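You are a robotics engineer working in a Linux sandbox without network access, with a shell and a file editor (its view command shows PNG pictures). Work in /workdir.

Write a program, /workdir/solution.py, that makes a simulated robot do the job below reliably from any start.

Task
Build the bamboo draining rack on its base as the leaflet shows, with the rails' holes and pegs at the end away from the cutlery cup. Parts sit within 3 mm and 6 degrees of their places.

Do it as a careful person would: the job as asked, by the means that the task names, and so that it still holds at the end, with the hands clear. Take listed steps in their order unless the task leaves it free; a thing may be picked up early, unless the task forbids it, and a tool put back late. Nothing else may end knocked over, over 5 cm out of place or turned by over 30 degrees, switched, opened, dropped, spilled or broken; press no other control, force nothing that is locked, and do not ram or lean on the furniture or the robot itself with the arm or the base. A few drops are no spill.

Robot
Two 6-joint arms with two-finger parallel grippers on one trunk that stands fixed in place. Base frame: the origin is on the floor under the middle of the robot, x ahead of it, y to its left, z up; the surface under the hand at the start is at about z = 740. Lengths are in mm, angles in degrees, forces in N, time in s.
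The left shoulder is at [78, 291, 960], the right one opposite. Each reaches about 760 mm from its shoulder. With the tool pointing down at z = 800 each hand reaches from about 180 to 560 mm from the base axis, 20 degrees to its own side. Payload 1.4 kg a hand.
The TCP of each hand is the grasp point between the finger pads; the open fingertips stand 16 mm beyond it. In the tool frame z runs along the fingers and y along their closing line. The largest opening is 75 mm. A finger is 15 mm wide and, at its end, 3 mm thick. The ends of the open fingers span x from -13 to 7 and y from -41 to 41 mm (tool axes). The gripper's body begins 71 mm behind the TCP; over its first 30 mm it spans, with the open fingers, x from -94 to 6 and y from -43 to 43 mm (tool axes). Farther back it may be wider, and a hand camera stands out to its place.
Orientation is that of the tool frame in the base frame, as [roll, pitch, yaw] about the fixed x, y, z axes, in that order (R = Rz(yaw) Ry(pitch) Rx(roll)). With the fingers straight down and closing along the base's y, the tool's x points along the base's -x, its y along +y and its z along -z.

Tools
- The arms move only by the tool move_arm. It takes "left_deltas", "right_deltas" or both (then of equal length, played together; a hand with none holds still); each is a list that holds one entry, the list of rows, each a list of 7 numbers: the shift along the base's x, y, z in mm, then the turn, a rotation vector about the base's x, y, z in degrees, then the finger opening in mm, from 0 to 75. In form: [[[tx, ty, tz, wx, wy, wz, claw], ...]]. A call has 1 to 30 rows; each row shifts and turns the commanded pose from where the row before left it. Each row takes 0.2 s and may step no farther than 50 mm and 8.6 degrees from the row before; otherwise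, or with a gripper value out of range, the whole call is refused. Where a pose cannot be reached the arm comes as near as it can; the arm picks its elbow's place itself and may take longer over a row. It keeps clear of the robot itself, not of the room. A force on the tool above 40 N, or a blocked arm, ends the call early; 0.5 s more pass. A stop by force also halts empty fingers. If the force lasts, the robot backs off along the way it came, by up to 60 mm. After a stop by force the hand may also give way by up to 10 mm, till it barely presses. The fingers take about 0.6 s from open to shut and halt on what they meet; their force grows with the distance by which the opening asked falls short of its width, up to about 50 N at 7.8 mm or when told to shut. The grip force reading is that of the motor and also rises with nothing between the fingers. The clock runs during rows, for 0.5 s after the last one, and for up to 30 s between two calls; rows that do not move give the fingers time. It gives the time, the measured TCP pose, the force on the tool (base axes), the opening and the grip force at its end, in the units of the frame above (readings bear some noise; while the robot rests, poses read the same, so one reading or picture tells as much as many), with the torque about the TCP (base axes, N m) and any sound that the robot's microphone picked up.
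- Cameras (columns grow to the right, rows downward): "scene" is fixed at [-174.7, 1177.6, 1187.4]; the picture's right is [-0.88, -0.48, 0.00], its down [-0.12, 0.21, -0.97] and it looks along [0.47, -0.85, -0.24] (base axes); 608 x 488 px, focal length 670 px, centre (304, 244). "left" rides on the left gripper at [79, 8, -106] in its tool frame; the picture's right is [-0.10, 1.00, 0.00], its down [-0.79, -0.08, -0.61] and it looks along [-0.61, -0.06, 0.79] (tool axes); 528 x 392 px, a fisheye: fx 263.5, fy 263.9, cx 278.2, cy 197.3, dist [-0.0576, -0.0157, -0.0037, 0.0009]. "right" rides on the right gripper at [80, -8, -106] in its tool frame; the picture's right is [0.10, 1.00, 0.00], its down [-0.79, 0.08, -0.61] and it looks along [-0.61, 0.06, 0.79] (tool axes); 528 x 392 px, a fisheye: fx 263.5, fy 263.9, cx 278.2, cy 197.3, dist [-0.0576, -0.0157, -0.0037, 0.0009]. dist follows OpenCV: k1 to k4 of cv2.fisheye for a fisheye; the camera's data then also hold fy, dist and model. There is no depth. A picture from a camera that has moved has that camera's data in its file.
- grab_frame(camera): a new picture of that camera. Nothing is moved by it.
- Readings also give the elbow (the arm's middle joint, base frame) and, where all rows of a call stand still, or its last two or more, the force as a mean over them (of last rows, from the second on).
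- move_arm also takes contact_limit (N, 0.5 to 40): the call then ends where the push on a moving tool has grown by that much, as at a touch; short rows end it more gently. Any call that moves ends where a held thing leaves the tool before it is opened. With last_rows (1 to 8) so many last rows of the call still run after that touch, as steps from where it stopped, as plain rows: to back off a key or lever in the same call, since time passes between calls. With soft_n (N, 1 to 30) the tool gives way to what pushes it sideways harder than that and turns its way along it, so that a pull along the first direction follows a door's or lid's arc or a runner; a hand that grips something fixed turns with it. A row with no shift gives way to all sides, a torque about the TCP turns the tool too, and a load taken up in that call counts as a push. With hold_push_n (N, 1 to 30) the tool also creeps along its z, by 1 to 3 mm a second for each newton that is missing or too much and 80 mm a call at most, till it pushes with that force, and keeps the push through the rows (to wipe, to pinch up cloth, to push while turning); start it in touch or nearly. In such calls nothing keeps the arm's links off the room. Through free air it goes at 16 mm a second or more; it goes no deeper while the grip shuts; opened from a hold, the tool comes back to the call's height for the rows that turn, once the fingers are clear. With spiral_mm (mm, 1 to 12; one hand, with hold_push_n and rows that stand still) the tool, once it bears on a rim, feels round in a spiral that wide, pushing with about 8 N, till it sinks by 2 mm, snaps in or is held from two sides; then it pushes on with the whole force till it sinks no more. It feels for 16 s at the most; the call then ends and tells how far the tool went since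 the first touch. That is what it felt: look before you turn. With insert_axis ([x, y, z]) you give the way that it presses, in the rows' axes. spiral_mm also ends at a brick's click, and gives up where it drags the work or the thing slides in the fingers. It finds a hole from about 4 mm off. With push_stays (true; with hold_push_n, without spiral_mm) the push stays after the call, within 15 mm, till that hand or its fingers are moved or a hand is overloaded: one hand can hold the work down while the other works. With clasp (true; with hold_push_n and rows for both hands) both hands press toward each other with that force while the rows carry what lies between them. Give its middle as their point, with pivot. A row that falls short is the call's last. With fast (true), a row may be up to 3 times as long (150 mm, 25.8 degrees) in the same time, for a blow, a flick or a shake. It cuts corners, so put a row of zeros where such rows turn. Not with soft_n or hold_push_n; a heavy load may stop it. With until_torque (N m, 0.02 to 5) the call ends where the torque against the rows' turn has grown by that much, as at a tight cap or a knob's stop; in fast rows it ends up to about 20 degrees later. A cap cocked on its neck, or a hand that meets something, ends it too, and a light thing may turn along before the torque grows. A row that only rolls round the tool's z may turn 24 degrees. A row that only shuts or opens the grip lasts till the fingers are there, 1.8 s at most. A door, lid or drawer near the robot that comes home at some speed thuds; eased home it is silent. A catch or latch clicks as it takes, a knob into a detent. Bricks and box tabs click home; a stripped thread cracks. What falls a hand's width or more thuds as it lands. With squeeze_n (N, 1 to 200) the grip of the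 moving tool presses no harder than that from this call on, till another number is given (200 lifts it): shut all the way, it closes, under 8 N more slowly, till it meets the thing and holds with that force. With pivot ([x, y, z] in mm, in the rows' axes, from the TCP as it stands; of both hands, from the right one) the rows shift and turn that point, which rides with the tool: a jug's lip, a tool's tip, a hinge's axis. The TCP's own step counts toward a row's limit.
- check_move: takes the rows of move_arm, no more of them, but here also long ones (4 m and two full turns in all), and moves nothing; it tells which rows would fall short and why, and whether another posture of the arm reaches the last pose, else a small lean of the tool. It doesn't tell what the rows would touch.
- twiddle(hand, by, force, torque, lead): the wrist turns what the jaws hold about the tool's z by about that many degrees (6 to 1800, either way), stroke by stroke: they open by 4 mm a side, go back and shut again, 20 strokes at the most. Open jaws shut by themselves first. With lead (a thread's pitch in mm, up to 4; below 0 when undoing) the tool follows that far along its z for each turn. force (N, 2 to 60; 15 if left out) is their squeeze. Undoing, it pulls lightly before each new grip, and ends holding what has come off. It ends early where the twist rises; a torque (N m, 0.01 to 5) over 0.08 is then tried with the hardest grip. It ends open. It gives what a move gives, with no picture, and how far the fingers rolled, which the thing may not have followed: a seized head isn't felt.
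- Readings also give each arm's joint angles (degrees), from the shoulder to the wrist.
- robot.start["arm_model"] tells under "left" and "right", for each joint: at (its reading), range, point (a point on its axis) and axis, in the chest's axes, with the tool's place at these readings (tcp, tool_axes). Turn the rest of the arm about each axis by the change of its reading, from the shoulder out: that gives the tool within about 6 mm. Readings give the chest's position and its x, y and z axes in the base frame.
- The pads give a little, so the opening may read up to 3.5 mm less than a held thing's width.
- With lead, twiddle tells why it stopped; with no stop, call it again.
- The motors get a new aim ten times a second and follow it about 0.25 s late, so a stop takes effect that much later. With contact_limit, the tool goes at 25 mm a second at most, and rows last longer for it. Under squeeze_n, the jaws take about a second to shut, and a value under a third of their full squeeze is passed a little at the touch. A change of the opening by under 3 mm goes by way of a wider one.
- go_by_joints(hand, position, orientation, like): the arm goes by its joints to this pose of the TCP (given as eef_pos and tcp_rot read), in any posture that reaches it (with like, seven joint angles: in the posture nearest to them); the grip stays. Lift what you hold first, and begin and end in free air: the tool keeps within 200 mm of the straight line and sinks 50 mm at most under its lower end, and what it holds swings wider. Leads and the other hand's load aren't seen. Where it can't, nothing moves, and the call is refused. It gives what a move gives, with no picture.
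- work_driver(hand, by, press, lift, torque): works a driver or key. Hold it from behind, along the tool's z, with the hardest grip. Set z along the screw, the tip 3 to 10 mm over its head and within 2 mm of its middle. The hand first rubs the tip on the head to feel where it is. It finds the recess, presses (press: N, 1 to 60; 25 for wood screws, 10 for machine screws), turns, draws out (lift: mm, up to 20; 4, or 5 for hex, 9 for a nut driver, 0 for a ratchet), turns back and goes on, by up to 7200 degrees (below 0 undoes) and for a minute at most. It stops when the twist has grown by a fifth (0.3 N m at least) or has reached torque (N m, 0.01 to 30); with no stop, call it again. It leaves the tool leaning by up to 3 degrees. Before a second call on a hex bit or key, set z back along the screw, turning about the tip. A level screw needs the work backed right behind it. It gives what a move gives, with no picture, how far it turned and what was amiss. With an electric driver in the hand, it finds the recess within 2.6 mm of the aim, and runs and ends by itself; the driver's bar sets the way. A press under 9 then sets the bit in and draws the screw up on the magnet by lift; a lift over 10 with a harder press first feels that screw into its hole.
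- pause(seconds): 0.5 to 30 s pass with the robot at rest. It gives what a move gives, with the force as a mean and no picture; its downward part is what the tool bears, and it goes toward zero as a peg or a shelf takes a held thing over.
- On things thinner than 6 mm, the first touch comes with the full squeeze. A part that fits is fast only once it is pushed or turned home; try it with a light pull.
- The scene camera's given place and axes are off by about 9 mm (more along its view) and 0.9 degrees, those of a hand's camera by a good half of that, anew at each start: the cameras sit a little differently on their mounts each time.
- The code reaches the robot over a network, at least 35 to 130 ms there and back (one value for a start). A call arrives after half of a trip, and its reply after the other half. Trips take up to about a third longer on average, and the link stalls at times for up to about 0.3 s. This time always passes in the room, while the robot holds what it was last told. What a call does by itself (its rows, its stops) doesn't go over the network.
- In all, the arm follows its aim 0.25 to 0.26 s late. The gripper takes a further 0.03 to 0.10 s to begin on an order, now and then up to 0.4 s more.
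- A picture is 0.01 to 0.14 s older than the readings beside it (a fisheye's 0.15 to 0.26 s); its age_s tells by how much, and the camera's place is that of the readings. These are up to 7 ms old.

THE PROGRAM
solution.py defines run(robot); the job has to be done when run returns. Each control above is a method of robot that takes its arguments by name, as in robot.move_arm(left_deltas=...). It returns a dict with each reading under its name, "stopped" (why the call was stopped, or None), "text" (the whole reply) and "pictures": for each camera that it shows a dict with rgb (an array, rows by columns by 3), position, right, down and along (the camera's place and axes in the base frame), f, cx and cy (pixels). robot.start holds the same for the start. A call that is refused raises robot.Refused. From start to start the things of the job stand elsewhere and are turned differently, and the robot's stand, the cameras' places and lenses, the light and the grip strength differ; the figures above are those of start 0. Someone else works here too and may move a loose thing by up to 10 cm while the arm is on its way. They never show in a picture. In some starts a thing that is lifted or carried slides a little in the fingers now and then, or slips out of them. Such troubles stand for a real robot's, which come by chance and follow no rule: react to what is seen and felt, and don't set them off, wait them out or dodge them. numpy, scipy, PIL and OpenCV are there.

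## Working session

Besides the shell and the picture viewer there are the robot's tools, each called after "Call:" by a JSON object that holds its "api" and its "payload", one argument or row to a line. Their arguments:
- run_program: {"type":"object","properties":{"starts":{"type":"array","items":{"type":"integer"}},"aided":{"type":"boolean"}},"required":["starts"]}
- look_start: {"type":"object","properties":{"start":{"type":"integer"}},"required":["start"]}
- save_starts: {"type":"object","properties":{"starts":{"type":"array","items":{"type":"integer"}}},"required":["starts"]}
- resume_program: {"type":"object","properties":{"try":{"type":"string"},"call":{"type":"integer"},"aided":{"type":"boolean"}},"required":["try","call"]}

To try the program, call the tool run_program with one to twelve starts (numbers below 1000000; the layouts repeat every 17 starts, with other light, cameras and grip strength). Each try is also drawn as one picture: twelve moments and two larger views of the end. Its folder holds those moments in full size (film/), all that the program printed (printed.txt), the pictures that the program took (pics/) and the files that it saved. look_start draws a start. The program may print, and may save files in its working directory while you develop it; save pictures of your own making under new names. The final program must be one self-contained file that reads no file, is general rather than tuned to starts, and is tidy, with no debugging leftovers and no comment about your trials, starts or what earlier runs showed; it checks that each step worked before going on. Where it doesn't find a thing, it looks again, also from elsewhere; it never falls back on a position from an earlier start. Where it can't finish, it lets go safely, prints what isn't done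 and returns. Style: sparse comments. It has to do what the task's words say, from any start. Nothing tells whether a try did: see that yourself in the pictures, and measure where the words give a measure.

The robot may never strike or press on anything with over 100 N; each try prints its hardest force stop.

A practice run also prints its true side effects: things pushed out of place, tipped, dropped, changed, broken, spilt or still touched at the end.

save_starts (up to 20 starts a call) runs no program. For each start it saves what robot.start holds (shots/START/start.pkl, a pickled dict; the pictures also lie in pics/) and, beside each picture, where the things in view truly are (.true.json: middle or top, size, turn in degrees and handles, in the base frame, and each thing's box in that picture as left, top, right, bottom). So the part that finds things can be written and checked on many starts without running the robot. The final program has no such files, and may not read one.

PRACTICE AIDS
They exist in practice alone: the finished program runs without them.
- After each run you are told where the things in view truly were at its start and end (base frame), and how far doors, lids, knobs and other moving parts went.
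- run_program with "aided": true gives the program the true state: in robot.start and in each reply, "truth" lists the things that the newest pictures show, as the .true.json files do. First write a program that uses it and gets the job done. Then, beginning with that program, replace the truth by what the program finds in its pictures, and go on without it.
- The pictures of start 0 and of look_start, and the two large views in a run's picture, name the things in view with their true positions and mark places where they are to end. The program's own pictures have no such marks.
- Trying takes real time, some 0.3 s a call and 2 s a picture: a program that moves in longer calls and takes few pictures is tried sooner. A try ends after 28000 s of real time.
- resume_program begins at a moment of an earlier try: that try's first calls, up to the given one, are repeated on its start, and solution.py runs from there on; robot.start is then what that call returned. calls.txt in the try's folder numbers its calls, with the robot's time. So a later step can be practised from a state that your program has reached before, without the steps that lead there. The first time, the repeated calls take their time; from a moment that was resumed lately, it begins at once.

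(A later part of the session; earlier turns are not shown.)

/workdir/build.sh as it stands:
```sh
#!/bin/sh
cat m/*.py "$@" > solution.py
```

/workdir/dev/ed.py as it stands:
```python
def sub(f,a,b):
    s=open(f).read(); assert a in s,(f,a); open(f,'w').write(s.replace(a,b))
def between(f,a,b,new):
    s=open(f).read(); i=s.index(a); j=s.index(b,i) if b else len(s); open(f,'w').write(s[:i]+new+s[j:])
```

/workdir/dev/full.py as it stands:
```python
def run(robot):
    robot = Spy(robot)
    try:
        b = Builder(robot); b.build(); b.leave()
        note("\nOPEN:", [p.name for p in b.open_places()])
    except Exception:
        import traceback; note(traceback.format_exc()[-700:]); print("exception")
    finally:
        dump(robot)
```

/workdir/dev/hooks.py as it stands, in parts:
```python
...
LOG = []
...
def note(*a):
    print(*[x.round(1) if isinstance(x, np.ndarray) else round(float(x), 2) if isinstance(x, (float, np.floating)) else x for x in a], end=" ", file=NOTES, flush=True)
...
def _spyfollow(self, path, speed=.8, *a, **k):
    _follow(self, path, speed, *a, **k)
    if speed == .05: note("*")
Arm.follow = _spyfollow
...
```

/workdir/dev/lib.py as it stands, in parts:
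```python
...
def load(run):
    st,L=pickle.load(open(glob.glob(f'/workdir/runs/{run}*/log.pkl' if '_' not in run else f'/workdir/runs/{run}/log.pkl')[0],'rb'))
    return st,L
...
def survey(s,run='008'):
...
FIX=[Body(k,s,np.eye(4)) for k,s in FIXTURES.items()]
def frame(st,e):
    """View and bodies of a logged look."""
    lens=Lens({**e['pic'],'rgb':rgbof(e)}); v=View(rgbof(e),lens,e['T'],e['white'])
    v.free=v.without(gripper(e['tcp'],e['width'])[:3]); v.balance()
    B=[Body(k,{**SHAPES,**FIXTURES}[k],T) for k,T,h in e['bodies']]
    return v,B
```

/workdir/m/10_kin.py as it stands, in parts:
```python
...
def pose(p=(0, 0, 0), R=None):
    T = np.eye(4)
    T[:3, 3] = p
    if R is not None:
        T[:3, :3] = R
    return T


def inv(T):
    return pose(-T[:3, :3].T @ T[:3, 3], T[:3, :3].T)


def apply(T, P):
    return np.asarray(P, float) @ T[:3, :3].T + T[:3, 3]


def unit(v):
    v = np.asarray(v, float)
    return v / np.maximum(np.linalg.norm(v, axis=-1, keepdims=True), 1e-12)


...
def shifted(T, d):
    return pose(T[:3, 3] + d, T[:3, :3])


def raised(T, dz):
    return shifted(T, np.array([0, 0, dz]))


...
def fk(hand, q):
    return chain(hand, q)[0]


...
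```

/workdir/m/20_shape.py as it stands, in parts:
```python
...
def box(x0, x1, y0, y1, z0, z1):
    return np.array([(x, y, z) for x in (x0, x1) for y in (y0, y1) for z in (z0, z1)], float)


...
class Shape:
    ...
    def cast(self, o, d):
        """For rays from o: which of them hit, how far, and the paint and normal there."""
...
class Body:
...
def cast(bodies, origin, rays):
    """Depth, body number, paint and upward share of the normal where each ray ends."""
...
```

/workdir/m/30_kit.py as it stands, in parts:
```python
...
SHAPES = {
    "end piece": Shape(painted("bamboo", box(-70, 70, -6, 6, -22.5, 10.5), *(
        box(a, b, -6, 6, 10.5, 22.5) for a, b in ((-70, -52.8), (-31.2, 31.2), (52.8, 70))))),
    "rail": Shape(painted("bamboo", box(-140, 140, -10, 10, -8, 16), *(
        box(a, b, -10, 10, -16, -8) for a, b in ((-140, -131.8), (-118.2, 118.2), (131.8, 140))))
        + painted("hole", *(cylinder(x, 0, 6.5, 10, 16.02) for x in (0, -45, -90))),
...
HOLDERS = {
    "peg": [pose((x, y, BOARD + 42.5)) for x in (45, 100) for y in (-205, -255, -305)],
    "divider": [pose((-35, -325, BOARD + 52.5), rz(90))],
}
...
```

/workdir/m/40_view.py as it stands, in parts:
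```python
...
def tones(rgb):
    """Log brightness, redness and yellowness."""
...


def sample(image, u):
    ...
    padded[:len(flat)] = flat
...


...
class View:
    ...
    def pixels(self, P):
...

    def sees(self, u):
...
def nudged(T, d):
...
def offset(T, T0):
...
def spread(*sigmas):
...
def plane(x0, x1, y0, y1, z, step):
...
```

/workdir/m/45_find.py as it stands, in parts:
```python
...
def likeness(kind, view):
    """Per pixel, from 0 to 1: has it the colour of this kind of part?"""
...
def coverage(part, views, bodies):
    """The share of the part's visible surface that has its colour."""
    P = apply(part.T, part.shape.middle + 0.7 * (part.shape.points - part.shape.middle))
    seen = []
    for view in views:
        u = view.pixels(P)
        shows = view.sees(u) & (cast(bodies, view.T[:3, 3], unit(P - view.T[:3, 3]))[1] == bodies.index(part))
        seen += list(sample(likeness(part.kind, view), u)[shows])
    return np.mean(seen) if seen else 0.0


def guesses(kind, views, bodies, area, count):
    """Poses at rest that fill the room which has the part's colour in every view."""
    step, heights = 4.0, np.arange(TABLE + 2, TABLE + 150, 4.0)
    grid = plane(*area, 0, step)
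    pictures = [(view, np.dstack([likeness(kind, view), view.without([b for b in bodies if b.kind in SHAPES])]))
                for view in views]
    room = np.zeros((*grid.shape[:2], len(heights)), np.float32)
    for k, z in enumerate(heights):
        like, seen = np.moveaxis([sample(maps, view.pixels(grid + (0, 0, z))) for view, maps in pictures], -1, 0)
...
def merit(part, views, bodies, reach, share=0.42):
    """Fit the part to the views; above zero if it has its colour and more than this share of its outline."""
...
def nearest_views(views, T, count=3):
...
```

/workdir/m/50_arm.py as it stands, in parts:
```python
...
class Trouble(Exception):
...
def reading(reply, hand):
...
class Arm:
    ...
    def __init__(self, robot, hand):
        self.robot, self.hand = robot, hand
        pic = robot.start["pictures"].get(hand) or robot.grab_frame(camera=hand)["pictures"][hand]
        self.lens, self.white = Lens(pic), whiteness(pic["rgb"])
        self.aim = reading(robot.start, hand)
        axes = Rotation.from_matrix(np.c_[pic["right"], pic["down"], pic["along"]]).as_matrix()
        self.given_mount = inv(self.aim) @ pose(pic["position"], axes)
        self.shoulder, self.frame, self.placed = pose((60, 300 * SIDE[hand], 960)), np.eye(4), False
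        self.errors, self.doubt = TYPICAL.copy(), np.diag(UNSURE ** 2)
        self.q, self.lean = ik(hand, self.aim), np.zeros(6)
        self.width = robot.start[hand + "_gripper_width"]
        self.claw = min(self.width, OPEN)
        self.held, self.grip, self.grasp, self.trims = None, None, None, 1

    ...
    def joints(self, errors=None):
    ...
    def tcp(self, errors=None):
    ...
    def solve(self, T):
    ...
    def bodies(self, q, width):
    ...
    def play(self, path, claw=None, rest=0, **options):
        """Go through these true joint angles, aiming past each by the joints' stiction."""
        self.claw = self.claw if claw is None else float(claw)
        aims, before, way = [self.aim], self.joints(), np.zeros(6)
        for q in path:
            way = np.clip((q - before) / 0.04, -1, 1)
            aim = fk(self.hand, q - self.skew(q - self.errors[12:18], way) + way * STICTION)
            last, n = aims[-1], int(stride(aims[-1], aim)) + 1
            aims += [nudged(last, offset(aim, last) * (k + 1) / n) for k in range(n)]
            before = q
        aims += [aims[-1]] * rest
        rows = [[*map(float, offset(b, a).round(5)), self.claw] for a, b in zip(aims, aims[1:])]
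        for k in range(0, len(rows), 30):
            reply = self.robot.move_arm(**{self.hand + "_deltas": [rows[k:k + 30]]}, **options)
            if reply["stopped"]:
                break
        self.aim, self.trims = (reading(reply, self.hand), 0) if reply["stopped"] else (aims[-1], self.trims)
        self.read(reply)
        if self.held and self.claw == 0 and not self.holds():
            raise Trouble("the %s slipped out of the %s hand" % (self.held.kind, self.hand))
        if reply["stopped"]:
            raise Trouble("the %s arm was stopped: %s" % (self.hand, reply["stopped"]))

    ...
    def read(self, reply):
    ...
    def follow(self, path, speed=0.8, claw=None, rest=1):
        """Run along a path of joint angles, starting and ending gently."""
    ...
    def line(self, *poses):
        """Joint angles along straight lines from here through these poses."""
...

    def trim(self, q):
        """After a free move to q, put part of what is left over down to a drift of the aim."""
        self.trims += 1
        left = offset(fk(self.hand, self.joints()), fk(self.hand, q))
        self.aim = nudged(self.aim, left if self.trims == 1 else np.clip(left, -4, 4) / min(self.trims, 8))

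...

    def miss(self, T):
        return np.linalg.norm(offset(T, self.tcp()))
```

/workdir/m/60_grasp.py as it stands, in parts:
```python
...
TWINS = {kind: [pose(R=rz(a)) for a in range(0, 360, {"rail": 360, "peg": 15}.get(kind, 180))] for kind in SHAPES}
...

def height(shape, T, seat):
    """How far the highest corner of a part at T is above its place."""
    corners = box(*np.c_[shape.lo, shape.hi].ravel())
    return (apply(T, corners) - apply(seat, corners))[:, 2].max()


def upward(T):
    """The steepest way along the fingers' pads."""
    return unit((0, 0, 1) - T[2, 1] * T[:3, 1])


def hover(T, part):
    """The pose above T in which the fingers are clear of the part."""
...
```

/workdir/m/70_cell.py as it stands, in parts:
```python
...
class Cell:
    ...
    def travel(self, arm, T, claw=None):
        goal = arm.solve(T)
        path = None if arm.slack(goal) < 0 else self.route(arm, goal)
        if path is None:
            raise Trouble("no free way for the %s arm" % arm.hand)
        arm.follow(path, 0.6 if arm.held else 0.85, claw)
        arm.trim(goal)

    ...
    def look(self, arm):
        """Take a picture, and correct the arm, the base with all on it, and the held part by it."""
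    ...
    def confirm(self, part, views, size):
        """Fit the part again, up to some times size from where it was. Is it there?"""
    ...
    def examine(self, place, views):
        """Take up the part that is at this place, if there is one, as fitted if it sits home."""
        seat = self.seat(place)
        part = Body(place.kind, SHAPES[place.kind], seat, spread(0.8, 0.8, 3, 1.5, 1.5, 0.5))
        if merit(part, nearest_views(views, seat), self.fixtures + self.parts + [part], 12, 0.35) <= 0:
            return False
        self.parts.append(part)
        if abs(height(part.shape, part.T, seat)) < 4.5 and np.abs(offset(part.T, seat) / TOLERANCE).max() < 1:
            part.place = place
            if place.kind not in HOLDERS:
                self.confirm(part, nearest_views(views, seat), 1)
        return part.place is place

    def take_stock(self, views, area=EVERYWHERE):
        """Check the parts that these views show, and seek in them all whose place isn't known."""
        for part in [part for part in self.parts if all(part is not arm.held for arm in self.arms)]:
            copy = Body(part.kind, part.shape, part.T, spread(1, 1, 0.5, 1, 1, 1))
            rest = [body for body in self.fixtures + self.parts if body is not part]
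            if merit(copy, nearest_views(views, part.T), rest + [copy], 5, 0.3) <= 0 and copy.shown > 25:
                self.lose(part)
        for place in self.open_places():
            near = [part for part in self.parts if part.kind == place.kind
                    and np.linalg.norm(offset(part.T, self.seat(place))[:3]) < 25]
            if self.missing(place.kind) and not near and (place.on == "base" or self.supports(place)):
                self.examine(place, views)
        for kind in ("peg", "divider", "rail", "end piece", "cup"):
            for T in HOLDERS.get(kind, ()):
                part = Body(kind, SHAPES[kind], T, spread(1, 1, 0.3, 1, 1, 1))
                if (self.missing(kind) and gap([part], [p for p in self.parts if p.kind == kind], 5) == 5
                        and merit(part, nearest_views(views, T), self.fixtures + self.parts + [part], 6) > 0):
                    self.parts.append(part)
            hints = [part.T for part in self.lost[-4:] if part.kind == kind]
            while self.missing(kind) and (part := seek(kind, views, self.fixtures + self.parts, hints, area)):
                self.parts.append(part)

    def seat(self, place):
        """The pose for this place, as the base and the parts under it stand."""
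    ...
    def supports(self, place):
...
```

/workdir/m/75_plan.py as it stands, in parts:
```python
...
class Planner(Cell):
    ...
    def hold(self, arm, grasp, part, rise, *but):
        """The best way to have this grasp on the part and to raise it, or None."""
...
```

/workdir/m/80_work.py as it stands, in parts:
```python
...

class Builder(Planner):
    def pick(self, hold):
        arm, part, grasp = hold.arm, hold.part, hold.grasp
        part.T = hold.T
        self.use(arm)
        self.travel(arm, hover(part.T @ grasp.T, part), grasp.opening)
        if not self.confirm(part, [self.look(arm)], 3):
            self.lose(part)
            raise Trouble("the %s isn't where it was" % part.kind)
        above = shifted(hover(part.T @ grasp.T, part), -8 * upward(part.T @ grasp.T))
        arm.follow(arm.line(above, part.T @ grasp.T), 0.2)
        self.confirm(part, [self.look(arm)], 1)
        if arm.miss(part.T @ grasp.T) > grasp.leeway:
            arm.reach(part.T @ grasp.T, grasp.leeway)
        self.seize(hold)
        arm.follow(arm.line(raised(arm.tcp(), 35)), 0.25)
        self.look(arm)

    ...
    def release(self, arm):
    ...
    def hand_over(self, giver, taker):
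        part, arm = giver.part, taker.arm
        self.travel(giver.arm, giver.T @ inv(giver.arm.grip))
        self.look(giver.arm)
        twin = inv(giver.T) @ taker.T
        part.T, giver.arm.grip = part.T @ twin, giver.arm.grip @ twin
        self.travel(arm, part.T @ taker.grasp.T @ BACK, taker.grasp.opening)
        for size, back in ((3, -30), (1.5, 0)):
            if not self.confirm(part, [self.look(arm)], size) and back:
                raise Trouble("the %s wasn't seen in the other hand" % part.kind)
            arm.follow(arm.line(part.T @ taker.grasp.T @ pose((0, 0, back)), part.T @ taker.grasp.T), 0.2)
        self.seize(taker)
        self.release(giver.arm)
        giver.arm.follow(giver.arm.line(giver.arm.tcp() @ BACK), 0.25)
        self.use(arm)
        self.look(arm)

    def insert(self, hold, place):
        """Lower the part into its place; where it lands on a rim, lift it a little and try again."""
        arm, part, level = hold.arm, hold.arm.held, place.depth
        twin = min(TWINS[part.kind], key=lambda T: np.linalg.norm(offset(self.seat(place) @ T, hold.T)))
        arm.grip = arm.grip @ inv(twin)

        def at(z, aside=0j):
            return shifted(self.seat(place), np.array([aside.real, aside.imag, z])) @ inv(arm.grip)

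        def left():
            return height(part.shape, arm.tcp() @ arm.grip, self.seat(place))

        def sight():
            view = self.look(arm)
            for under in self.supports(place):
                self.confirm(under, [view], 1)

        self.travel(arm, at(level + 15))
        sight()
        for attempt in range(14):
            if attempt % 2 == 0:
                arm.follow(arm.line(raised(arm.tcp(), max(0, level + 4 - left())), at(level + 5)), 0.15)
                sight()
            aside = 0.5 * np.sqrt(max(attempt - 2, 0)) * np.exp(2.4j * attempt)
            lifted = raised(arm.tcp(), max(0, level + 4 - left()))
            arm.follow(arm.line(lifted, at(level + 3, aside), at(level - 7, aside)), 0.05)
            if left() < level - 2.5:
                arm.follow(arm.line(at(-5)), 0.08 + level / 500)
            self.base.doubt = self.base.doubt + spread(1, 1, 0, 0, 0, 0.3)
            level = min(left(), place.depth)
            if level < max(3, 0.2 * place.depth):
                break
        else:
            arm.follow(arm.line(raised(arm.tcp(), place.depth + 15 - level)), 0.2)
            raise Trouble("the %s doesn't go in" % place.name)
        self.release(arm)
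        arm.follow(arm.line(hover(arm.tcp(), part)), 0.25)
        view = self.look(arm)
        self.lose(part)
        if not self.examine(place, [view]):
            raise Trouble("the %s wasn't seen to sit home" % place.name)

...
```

View /workdir/v/a.png

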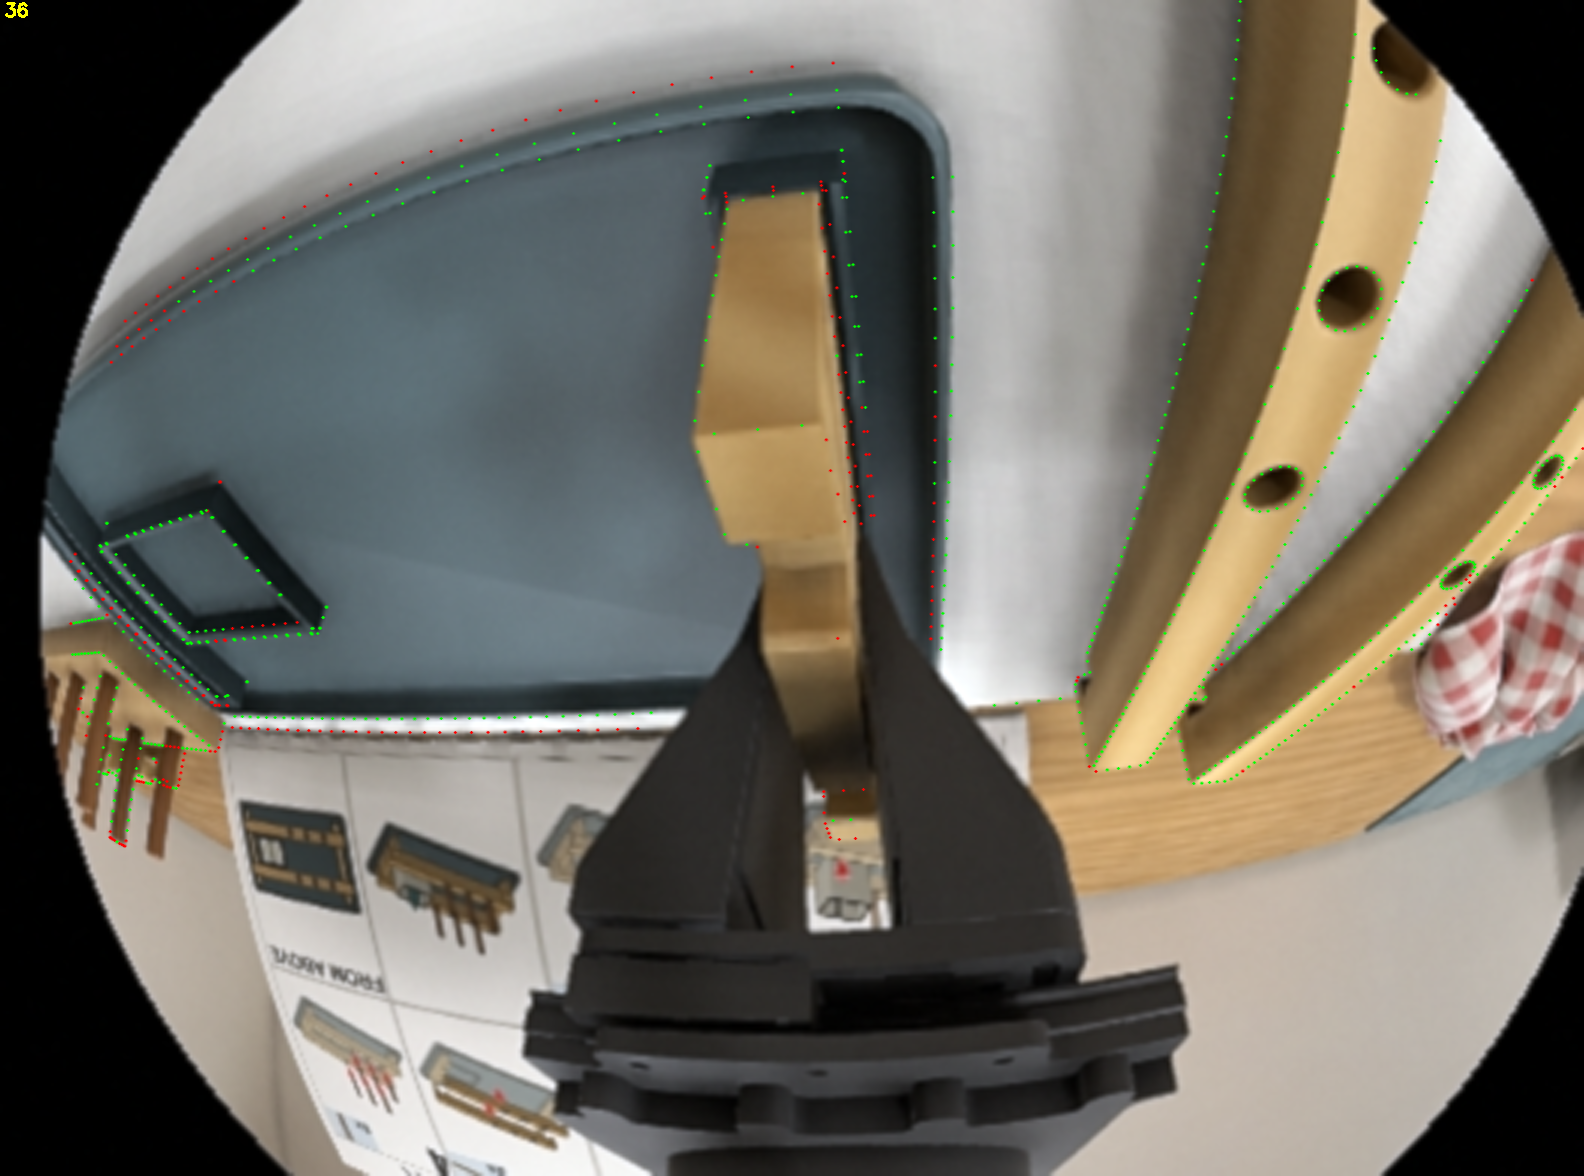

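```bash
cd /workdir && cat > /tmp/e.py <<'E'
exec(open('dev/ed.py').read())
between('m/50_arm.py','    def trim(self, q):','    def miss(self, T):','''    def trim(self, q, share=0.3):
        """Put a share of what the hand is off q down to a drift of its aim; after a stop, all of it."""
        left = offset(fk(self.hand, self.joints()), fk(self.hand, q))
        self.aim = nudged(self.aim, left if self.stopped else share * np.clip(left, -4, 4))
        self.stopped = False

    def reach(self, *poses, close=np.inf, speed=0.2):
        """Go through these poses in free air, and then to the last one again while the hand isn't close to it."""
        for _ in range(4):
            path, poses = self.line(*poses), poses[-1:]
            self.follow(path, speed)
            self.trim(path[-1])
            if self.miss(poses[-1]) < close:
                break

''')
sub('m/50_arm.py',"self.held, self.grip, self.grasp, self.trims = None, None, None, 1","self.held, self.grip, self.grasp, self.stopped = None, None, None, False")
sub('m/50_arm.py','''self.aim, self.trims = (reading(reply, self.hand), 0) if reply["stopped"] else (aims[-1], self.trims)''','''self.aim, self.stopped = (reading(reply, self.hand), True) if reply["stopped"] else (aims[-1], self.stopped)''')
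sub('m/70_cell.py',"arm.trim(goal)","arm.trim(goal, 0.15)")
between('m/60_grasp.py','def height(shape','def upward','''def heights(shape, T, seat):
    """How far the corners of a part at T are above their places."""
    corners = box(*np.c_[shape.lo, shape.hi].ravel())
    return (apply(T, corners) - apply(seat, corners))[:, 2]


''')
sub('m/70_cell.py',"abs(height(part.shape, part.T, seat))","np.abs(heights(part.shape, part.T, seat)).max()")
sub('m/80_work.py',"arm.follow(arm.line(above, part.T @ grasp.T), 0.2)","arm.reach(above, part.T @ grasp.T)")
sub('m/80_work.py',"arm.reach(part.T @ grasp.T, grasp.leeway)","arm.reach(part.T @ grasp.T, close=grasp.leeway)")
sub('m/80_work.py',"arm.follow(arm.line(raised(arm.tcp(), 35)), 0.25)","arm.reach(raised(arm.tcp(), 35))")
sub('m/80_work.py',"arm.follow(arm.line(part.T @ taker.grasp.T @ pose((0, 0, back)), part.T @ taker.grasp.T), 0.2)","arm.reach(part.T @ taker.grasp.T @ pose((0, 0, back)), part.T @ taker.grasp.T)")
between('m/80_work.py','    def insert(self','        self.release(arm)\n        arm.follow(arm.line(hover(arm.tcp(), part)), 0.25)\n        view','''    def insert(self, hold, place):
        """Lower the part into its place; where it lands on a rim, lift it and try the next likeliest spot."""
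        arm, part, level = hold.arm, hold.arm.held, place.depth
        twin = min(TWINS[part.kind], key=lambda T: np.linalg.norm(offset(self.seat(place) @ T, hold.T)))
        arm.grip, foot = arm.grip @ inv(twin), (0, 0, part.shape.lo[2])
        odds = bell(SPOTS, 1.2)

        def at(z, aside=np.zeros(3)):
            return raised(shifted(self.seat(place), aside), z) @ inv(arm.grip)

        def left():
            return heights(part.shape, arm.tcp() @ arm.grip, self.seat(place))

        def lift(z, aside):
            arm.reach(raised(arm.tcp(), max(0, z - left().mean())), at(z, aside), speed=0.15)

        def sight():
            view = self.look(arm)
            for under in self.supports(place):
                self.confirm(under, [view], 1)

        self.travel(arm, at(level + 15))
        sight()
        for attempt in range(16):
            aside = SPOTS.reshape(-1, 3)[ndimage.gaussian_filter(odds, 2).argmax()]
            lift(level + 6, aside)
            if attempt % 2 == 0:
                sight()
            arm.follow(arm.line(at(level + 4, aside), at(level - 8, aside)), 0.05)
            landed = (apply(arm.tcp() @ arm.grip, foot) - apply(self.seat(place), foot)) * (1, 1, 0)
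            if left().max() < level - 2.5:
                arm.follow(arm.line(at(-5, landed)), 0.08 + level / 500)
            else:
                arm.trim(arm.solve(shifted(arm.tcp(), aside - landed)))
                odds = odds * (1 - 0.85 * bell(SPOTS - landed, 0.7))
            self.base.doubt = self.base.doubt + spread(1, 1, 0, 0, 0, 0.3)
            level = min(left().max(), place.depth)
            if level < max(3, 0.2 * place.depth):
                break
        else:
            lift(place.depth + 15, aside)
            raise Trouble("the %s doesn't go in" % place.name)
''')
sub('m/80_work.py','''class Builder(Planner):''','''SPOTS = plane(-4, 4, -4, 4, 0, 0.25)


def bell(P, width):
    return np.exp(-0.5 * (P * P).sum(-1) / width ** 2)


class Builder(Planner):''')
E
python /tmp/e.py
cat > t16.py <<'E'
exec(open('dev/lib.py').read())
for r in ('011_start0','011_start9','011_start3','011_start12'):
    st,L=load(r); V=[frame(st,e)[0] for n,k,e in L[:24] if 'T' in e]; parts=[]
    for kind in HOLDERS:
      for T in HOLDERS[kind]:
        p=Body(kind,SHAPES[kind],T,spread(1,1,.3,1,1,1)); m=merit(p,nearest_views(V,T),FIX+parts+[p],6); print(np.round(p.fit,2),end=' '); parts+=[p]*int(m>0)
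    print()
E
python t16.py
```

```text
[ 0.71 68.51  0.94] [ 0.84 68.58  0.93] [ 0.82 64.71  0.93] [ 0.41 60.66  0.92] [ 0.61 66.8   0.97] [ 0.74 63.27  0.88] [  0.64 104.07   0.6 ] 
[ 0.72 65.04  0.88] [ 0.87 64.93  0.92] [ 0.81 63.2   0.88] [ 0.73 60.39  0.85] [ 0.86 64.21  0.88] [ 0.87 61.85  0.76] [  0.64 102.74   0.59] 
[ 0.68 59.5   0.91] [ 0.87 57.02  0.96] [ 0.82 52.17  0.98] [ 0.69 58.6   0.89] [ 0.83 57.16  0.96] [ 0.88 56.79  0.98] [ 0.57 94.24  0.41] 
[ 0.75 65.28  0.91] [ 0.84 65.32  0.94] [ 0.8  64.1   0.94] [ 0.57 57.85  0.92] [ 0.72 62.17  0.92] [ 0.86 60.85  0.85] [  0.67 107.19   0.8 ] 
```

```bash
cd /workdir && cat > t16.py <<'E'
exec(open('dev/lib.py').read())
def tn(part,view,bodies):
    P = apply(part.T, part.shape.middle + 0.7 * (part.shape.points - part.shape.middle)); u=view.pixels(P)
    shows = view.sees(u) & (cast(bodies, view.T[:3, 3], unit(P - view.T[:3, 3]))[1] == bodies.index(part))
    return np.median(tones(sample(view.rgb,u))[shows],0) if shows.any() else np.zeros(3)
for r in ('011_start0','011_start9','011_start3','011_start12',18,22,23,24,25,26,27,28):
    if isinstance(r,int): V=survey(r)[0]
    else: st,L=load(r); V=[frame(st,e)[0] for n,k,e in L[:24] if 'T' in e]
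    T=HOLDERS['divider'][0]; p=Body('divider',SHAPES['divider'],T)
    print(r,*[tn(p,v,FIX+[p]) for v in nearest_views(V,T)],'base',*[tn(FIX[0],v,FIX) for v in nearest_views(V,pose((0,0,756)),1)])
E
python t16.py
```

```text
011_start0 [-1.02 -0.41 -0.02] [-1.11 -0.48 -0.02] [-0.83 -0.09  0.05] base [-0.68 -0.14 -0.07]
011_start9 [-1.   -0.42 -0.06] [-1.1  -0.48 -0.05] [-0.69 -0.12  0.02] base [-0.68 -0.14 -0.06]
011_start3 [-0.84 -0.1   0.03] [-0.81 -0.23 -0.03] [-0.99 -0.31 -0.04] base [-0.62 -0.12 -0.04]
011_start12 [-1.14 -0.45 -0.03] [-1.13 -0.45 -0.03] [-1.   -0.29 -0.  ] base [-0.82 -0.16 -0.06]
18 [-0.94 -0.1   0.05] [-1.03 -0.37 -0.03] [-1.13 -0.43 -0.03] base [-0.64 -0.14 -0.07]
22 [-1.12 -0.32  0.  ] [-1.11 -0.35 -0.01] [-0.68 -0.15  0.05] base [-0.67 -0.13 -0.06]
23 [-1.04 -0.17  0.07] [-1.03 -0.41 -0.02] [-1.01 -0.31  0.  ] base [-0.64 -0.15 -0.07]
24 [-0.6  -0.19  0.01] [-0.84 -0.28 -0.02] [-1.03 -0.41 -0.03] base [-0.75 -0.15 -0.08]
25 [-0.83 -0.11  0.03] [-0.96 -0.43 -0.04] [-0.99 -0.48 -0.04] base [-0.65 -0.13 -0.04]
26 [-0.93 -0.36 -0.02] [-1.03 -0.42 -0.03] [-0.46 -0.09  0.03] base [-0.48 -0.14 -0.07]
27 [-0.77 -0.29 -0.03] [-0.97 -0.51 -0.05] [-0.71 -0.1   0.04] base [-0.63 -0.12 -0.02]
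28 [-1.07 -0.07  0.09] [-0.82 -0.27 -0.02] [-0.94 -0.37 -0.04] base [-0.71 -0.12 -0.06]
```

```bash
cd /workdir && cat > /tmp/e.py <<'E'
exec(open('dev/ed.py').read())
between('m/45_find.py','    seen = []\n    for view in views:','def guesses','''    alike, seen = 0.0, 1e-9
    for view in views:
        u = view.pixels(P)
        shows = view.sees(u) & (cast(bodies, view.T[:3, 3], unit(P - view.T[:3, 3]))[1] == bodies.index(part))
        area = shows * cv2.contourArea(cv2.convexHull(u.astype(np.float32)))
        alike, seen = alike + sample(likeness(part.kind, view), u) @ area, seen + area.sum()
    return alike / seen


''')
sub('m/70_cell.py',"self.fixtures + self.parts + [part], 6) > 0","self.fixtures + self.parts + [part], 6, 0.3) > 0")
sub('dev/hooks.py','''    if speed == .05: note("*")''','''    if speed == .05: e = LOG[-1][2]; note("*%.0f,%.0f" % tuple(offset(e["got"], e["want"])[:2]))''')
E
python /tmp/e.py; ./build.sh dev/hooks.py dev/full.py; python -c "import solution"
```

```text
(no output)
```

Call:
{"api": "run_program", "payload": {
  "starts": [0,3,9,12],
  "aided": true
}}

```text
start 0: the program ran to its end; ended at 1231 s after 683 calls; force stops 0; side effects: drain peg3 on the floor; picture: runs/012_start0/film.png
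truly, at the start (base frame, mm): bamboo end piece middle [388.0, -109.0, 774.0], turned 1.0 degrees; drilled bamboo rail middle [454.0, 325.0, 768.0], turned 0.0 degrees; brown peg middle [519.0, -90.0, 794.0], turned 90.0 degrees; brown peg middle [574.0, -90.0, 794.0], turned 90.0 degrees; brown peg middle [519.0, -140.0, 794.0], turned 90.0 degrees; bamboo end piece middle [617.0, -212.0, 762.0], turned 93.0 degrees; drilled bamboo rail middle [492.0, 408.0, 768.0], turned -15.0 degrees; brown peg middle [574.0, -140.0, 794.0], turned 90.0 degrees; brown peg middle [519.0, -190.0, 794.0], turned 90.0 degrees; brown peg middle [574.0, -190.0, 794.0], turned 90.0 degrees; cutlery cup middle [364.0, -210.0, 794.0], turned -90.0 degrees; cup divider middle [439.0, -210.0, 804.0], turned -90.0 degrees; rack base middle [474.0, 115.0, 760.0], turned -90.0 degrees; white parts board middle [454.0, 115.0, 755.0], turned -90.0 degrees; rack leaflet middle [724.0, 92.0, 873.0], turned -91.0 degrees
truly, at the end (base frame, mm): bamboo end piece middle [474.0, 239.0, 778.0], turned 0.0 degrees; drilled bamboo rail middle [516.0, 114.0, 797.0], turned -90.0 degrees; brown peg middle [515.0, 204.0, 837.0], turned 124.0 degrees; brown peg middle [516.0, 159.0, 837.0], turned 124.0 degrees; brown peg middle [508.0, 183.0, 762.0], turned 42.0 degrees; bamboo end piece middle [474.0, -11.0, 778.0], turned -180.0 degrees; drilled bamboo rail middle [432.0, 114.0, 797.0], turned -90.0 degrees; brown peg middle [351.0, 730.0, 6.0], turned -32.0 degrees; brown peg middle [590.0, 187.0, 763.0], turned 90.0 degrees; brown peg middle [516.0, 114.0, 837.0], turned 101.0 degrees; cutlery cup middle [364.0, -210.0, 794.0], turned -90.0 degrees; cup divider middle [439.0, -210.0, 804.0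], turned -90.0 degrees; rack base middle [474.0, 115.0, 760.0], turned -90.0 degrees; white parts board middle [454.0, 115.0, 755.0], turned -90.0 degrees
the left end piece doesn't go in
the far peg 1 wasn't seen to sit home
the peg isn't where it was
the far peg 2 wasn't seen to sit home
the far peg 3 wasn't seen to sit home
no end piece was found
the far rail doesn't go in
the far rail wasn't seen to sit home
the far peg 1 wasn't seen to sit home
no peg was found
the rail isn't where it was
the rail isn't where it was
no peg was found
no peg was found
cpu 164 s, sim 1231 s, calls 683

start 3: the program ran to its end; ended at 1154 s after 640 calls; force stops 0; side effects: none; picture: runs/012_start3/film.png
truly, at the start (base frame, mm): bamboo end piece middle [297.0, -116.0, 774.0], turned -74.0 degrees; drilled bamboo rail middle [404.0, 275.0, 768.0], turned 0.0 degrees; brown peg middle [469.0, -140.0, 794.0], turned 90.0 degrees; brown peg middle [524.0, -140.0, 794.0], turned 90.0 degrees; brown peg middle [469.0, -190.0, 794.0], turned 90.0 degrees; bamboo end piece middle [497.0, -345.0, 746.0], turned -163.0 degrees; drilled bamboo rail middle [366.0, 348.0, 768.0], turned 171.0 degrees; brown peg middle [524.0, -190.0, 794.0], turned 90.0 degrees; brown peg middle [469.0, -240.0, 794.0], turned 90.0 degrees; brown peg middle [524.0, -240.0, 794.0], turned 90.0 degrees; cutlery cup middle [314.0, -260.0, 794.0], turned -90.0 degrees; cup divider middle [389.0, -260.0, 804.0], turned -90.0 degrees; rack base middle [424.0, 65.0, 760.0], turned -90.0 degrees; white parts board middle [404.0, 65.0, 755.0], turned -90.0 degrees
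truly, at the end (base frame, mm): bamboo end piece middle [424.0, -60.0, 778.0], turned -180.0 degrees; drilled bamboo rail middle [382.0, 65.0, 797.0], turned -90.0 degrees; brown peg middle [467.0, 156.0, 837.0], turned 120.0 degrees; brown peg middle [467.0, 111.0, 837.0], turned 120.0 degrees; brown peg middle [467.0, 66.0, 837.0], turned 120.0 degrees; bamboo end piece middle [425.0, 190.0, 778.0], turned -180.0 degrees; drilled bamboo rail middle [467.0, 65.0, 797.0], turned -90.0 degrees; brown peg middle [382.0, 110.0, 837.0], turned 148.0 degrees; brown peg middle [383.0, 155.0, 837.0], turned 135.0 degrees; brown peg middle [383.0, 65.0, 837.0], turned 149.0 degrees; cutlery cup middle [424.0, -3.0, 798.0], turned -90.0 degrees; cup divider middle [389.0, -260.0, 804.0], turned -90.0 degrees; rack base middle [425.0, 65.0, 760.0], turned -90.0 degrees; red napkin middle [612.0, 580.0, 755.0], its own corners [[661.0, 619.0, 741.0], [715.0, 566.0, 741.0], [564.0, 481.0, 746.0], [530.0, 682.0, 741.0]], 35% lying open; white parts board middle [404.0, 65.0, 755.0], turned -90.0 degrees
the far peg 1 wasn't seen to sit home
the cup doesn't go in
the cup doesn't go in
the cup doesn't go in
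the divider isn't where it was
no divider was found
the divider isn't where it was
no divider was found
the divider isn't where it was
no divider was found
the divider isn't where it was
no divider was found
the divider isn't where it was
no divider was found
cpu 99 s, sim 1154 s, calls 640

start 9: the program ran to its end; ended at 959 s after 546 calls; force stops 0; side effects: none; picture: runs/012_start9/film.png
truly, at the start (base frame, mm): bamboo end piece middle [320.0, 18.0, 774.0], turned -120.0 degrees; drilled bamboo rail middle [454.0, 275.0, 768.0], turned 0.0 degrees; brown peg middle [519.0, -140.0, 794.0], turned 90.0 degrees; brown peg middle [574.0, -140.0, 794.0], turned 90.0 degrees; brown peg middle [519.0, -190.0, 794.0], turned 90.0 degrees; bamboo end piece middle [636.0, -289.0, 746.0], turned 98.0 degrees; drilled bamboo rail middle [437.0, 329.0, 768.0], turned 172.0 degrees; brown peg middle [574.0, -190.0, 794.0], turned 90.0 degrees; brown peg middle [519.0, -240.0, 794.0], turned 90.0 degrees; brown peg middle [574.0, -240.0, 794.0], turned 90.0 degrees; cutlery cup middle [364.0, -260.0, 794.0], turned -90.0 degrees; cup divider middle [439.0, -260.0, 804.0], turned -90.0 degrees; rack base middle [474.0, 65.0, 760.0], turned -90.0 degrees; white parts board middle [454.0, 65.0, 755.0], turned -90.0 degrees
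truly, at the end (base frame, mm): bamboo end piece middle [474.0, -59.0, 778.0], turned 180.0 degrees; drilled bamboo rail middle [432.0, 65.0, 797.0], turned -90.0 degrees; brown peg middle [517.0, 155.0, 837.0], turned 90.0 degrees; brown peg middle [517.0, 111.0, 837.0], turned 120.0 degrees; brown peg middle [432.0, 156.0, 837.0], turned 150.0 degrees; bamboo end piece middle [475.0, 190.0, 778.0], turned 0.0 degrees; drilled bamboo rail middle [517.0, 65.0, 797.0], turned -90.0 degrees; brown peg middle [517.0, 65.0, 837.0], turned 135.0 degrees; brown peg middle [432.0, 111.0, 837.0], turned 135.0 degrees; brown peg middle [432.0, 65.0, 837.0], turned 150.0 degrees; cutlery cup middle [474.0, -3.0, 798.0], turned -90.0 degrees; cup divider middle [439.0, -260.0, 804.0], turned -90.0 degrees; rack base middle [474.0, 65.0, 760.0], turned -90.0 degrees; white parts board middle [454.0, 65.0, 755.0], turned -90.0 degrees
weak view 45 0.03
the end piece isn't where it was
the far peg 1 wasn't seen to sit home
the far peg 3 wasn't seen to sit home
the divider isn't where it was
the divider isn't where it was
no divider was found
the divider isn't where it was
no divider was found
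the divider isn't where it was
no divider was found
the divider isn't where it was
no divider was found
the divider isn't where it was
no divider was found
cpu 103 s, sim 959 s, calls 546

start 12: the program ran to its end; ended at 1552 s after 788 calls; force stops 0; side effects: none; picture: runs/012_start12/film.png
truly, at the start (base frame, mm): bamboo end piece middle [309.0, -331.0, 774.0], turned -97.0 degrees; drilled bamboo rail middle [454.0, 225.0, 768.0], turned 0.0 degrees; brown peg middle [519.0, -190.0, 794.0], turned 90.0 degrees; brown peg middle [574.0, -190.0, 794.0], turned 90.0 degrees; brown peg middle [519.0, -240.0, 794.0], turned 90.0 degrees; bamboo end piece middle [389.0, -240.0, 774.0], turned 180.0 degrees; drilled bamboo rail middle [493.0, 324.0, 768.0], turned 20.0 degrees; brown peg middle [574.0, -240.0, 794.0], turned 90.0 degrees; brown peg middle [519.0, -290.0, 794.0], turned 90.0 degrees; brown peg middle [574.0, -290.0, 794.0], turned 90.0 degrees; cutlery cup middle [364.0, -310.0, 794.0], turned -90.0 degrees; cup divider middle [439.0, -310.0, 804.0], turned -90.0 degrees; rack base middle [474.0, 15.0, 760.0], turned -90.0 degrees; white parts board middle [454.0, 15.0, 755.0], turned -90.0 degrees
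truly, at the end (base frame, mm): bamboo end piece middle [417.0, -210.0, 774.0], turned -45.0 degrees; drilled bamboo rail middle [456.0, 225.0, 768.0], turned 0.0 degrees; brown peg middle [520.0, -190.0, 794.0], turned 90.0 degrees; brown peg middle [575.0, -191.0, 794.0], turned 90.0 degrees; brown peg middle [520.0, -240.0, 794.0], turned 90.0 degrees; bamboo end piece middle [483.0, -112.0, 778.0], turned 175.0 degrees; drilled bamboo rail middle [495.0, 324.0, 768.0], turned 20.0 degrees; brown peg middle [575.0, -241.0, 794.0], turned 90.0 degrees; brown peg middle [520.0, -290.0, 794.0], turned 90.0 degrees; brown peg middle [575.0, -291.0, 794.0], turned 90.0 degrees; cutlery cup middle [365.0, -310.0, 794.0], turned -90.0 degrees; cup divider middle [440.0, -310.0, 804.0], turned -90.0 degrees
STOP 32 stopped in row 7 (right hand): the held thing left the tool; the commanded pose is now the measured one
the end piece slipped out of the right hand
the left end piece doesn't go in
the left end piece doesn't go in
the left end piece doesn't go in
the left end piece doesn't go in
the left end piece doesn't go in
the left end piece doesn't go in
the left end piece doesn't go in
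the left end piece doesn't go in
the left end piece doesn't go in
the left end piece doesn't go in
the left end piece doesn't go in
the left end piece doesn't go in
the left end piece doesn't go in
cpu 69 s, sim 1552 s, calls 788
```

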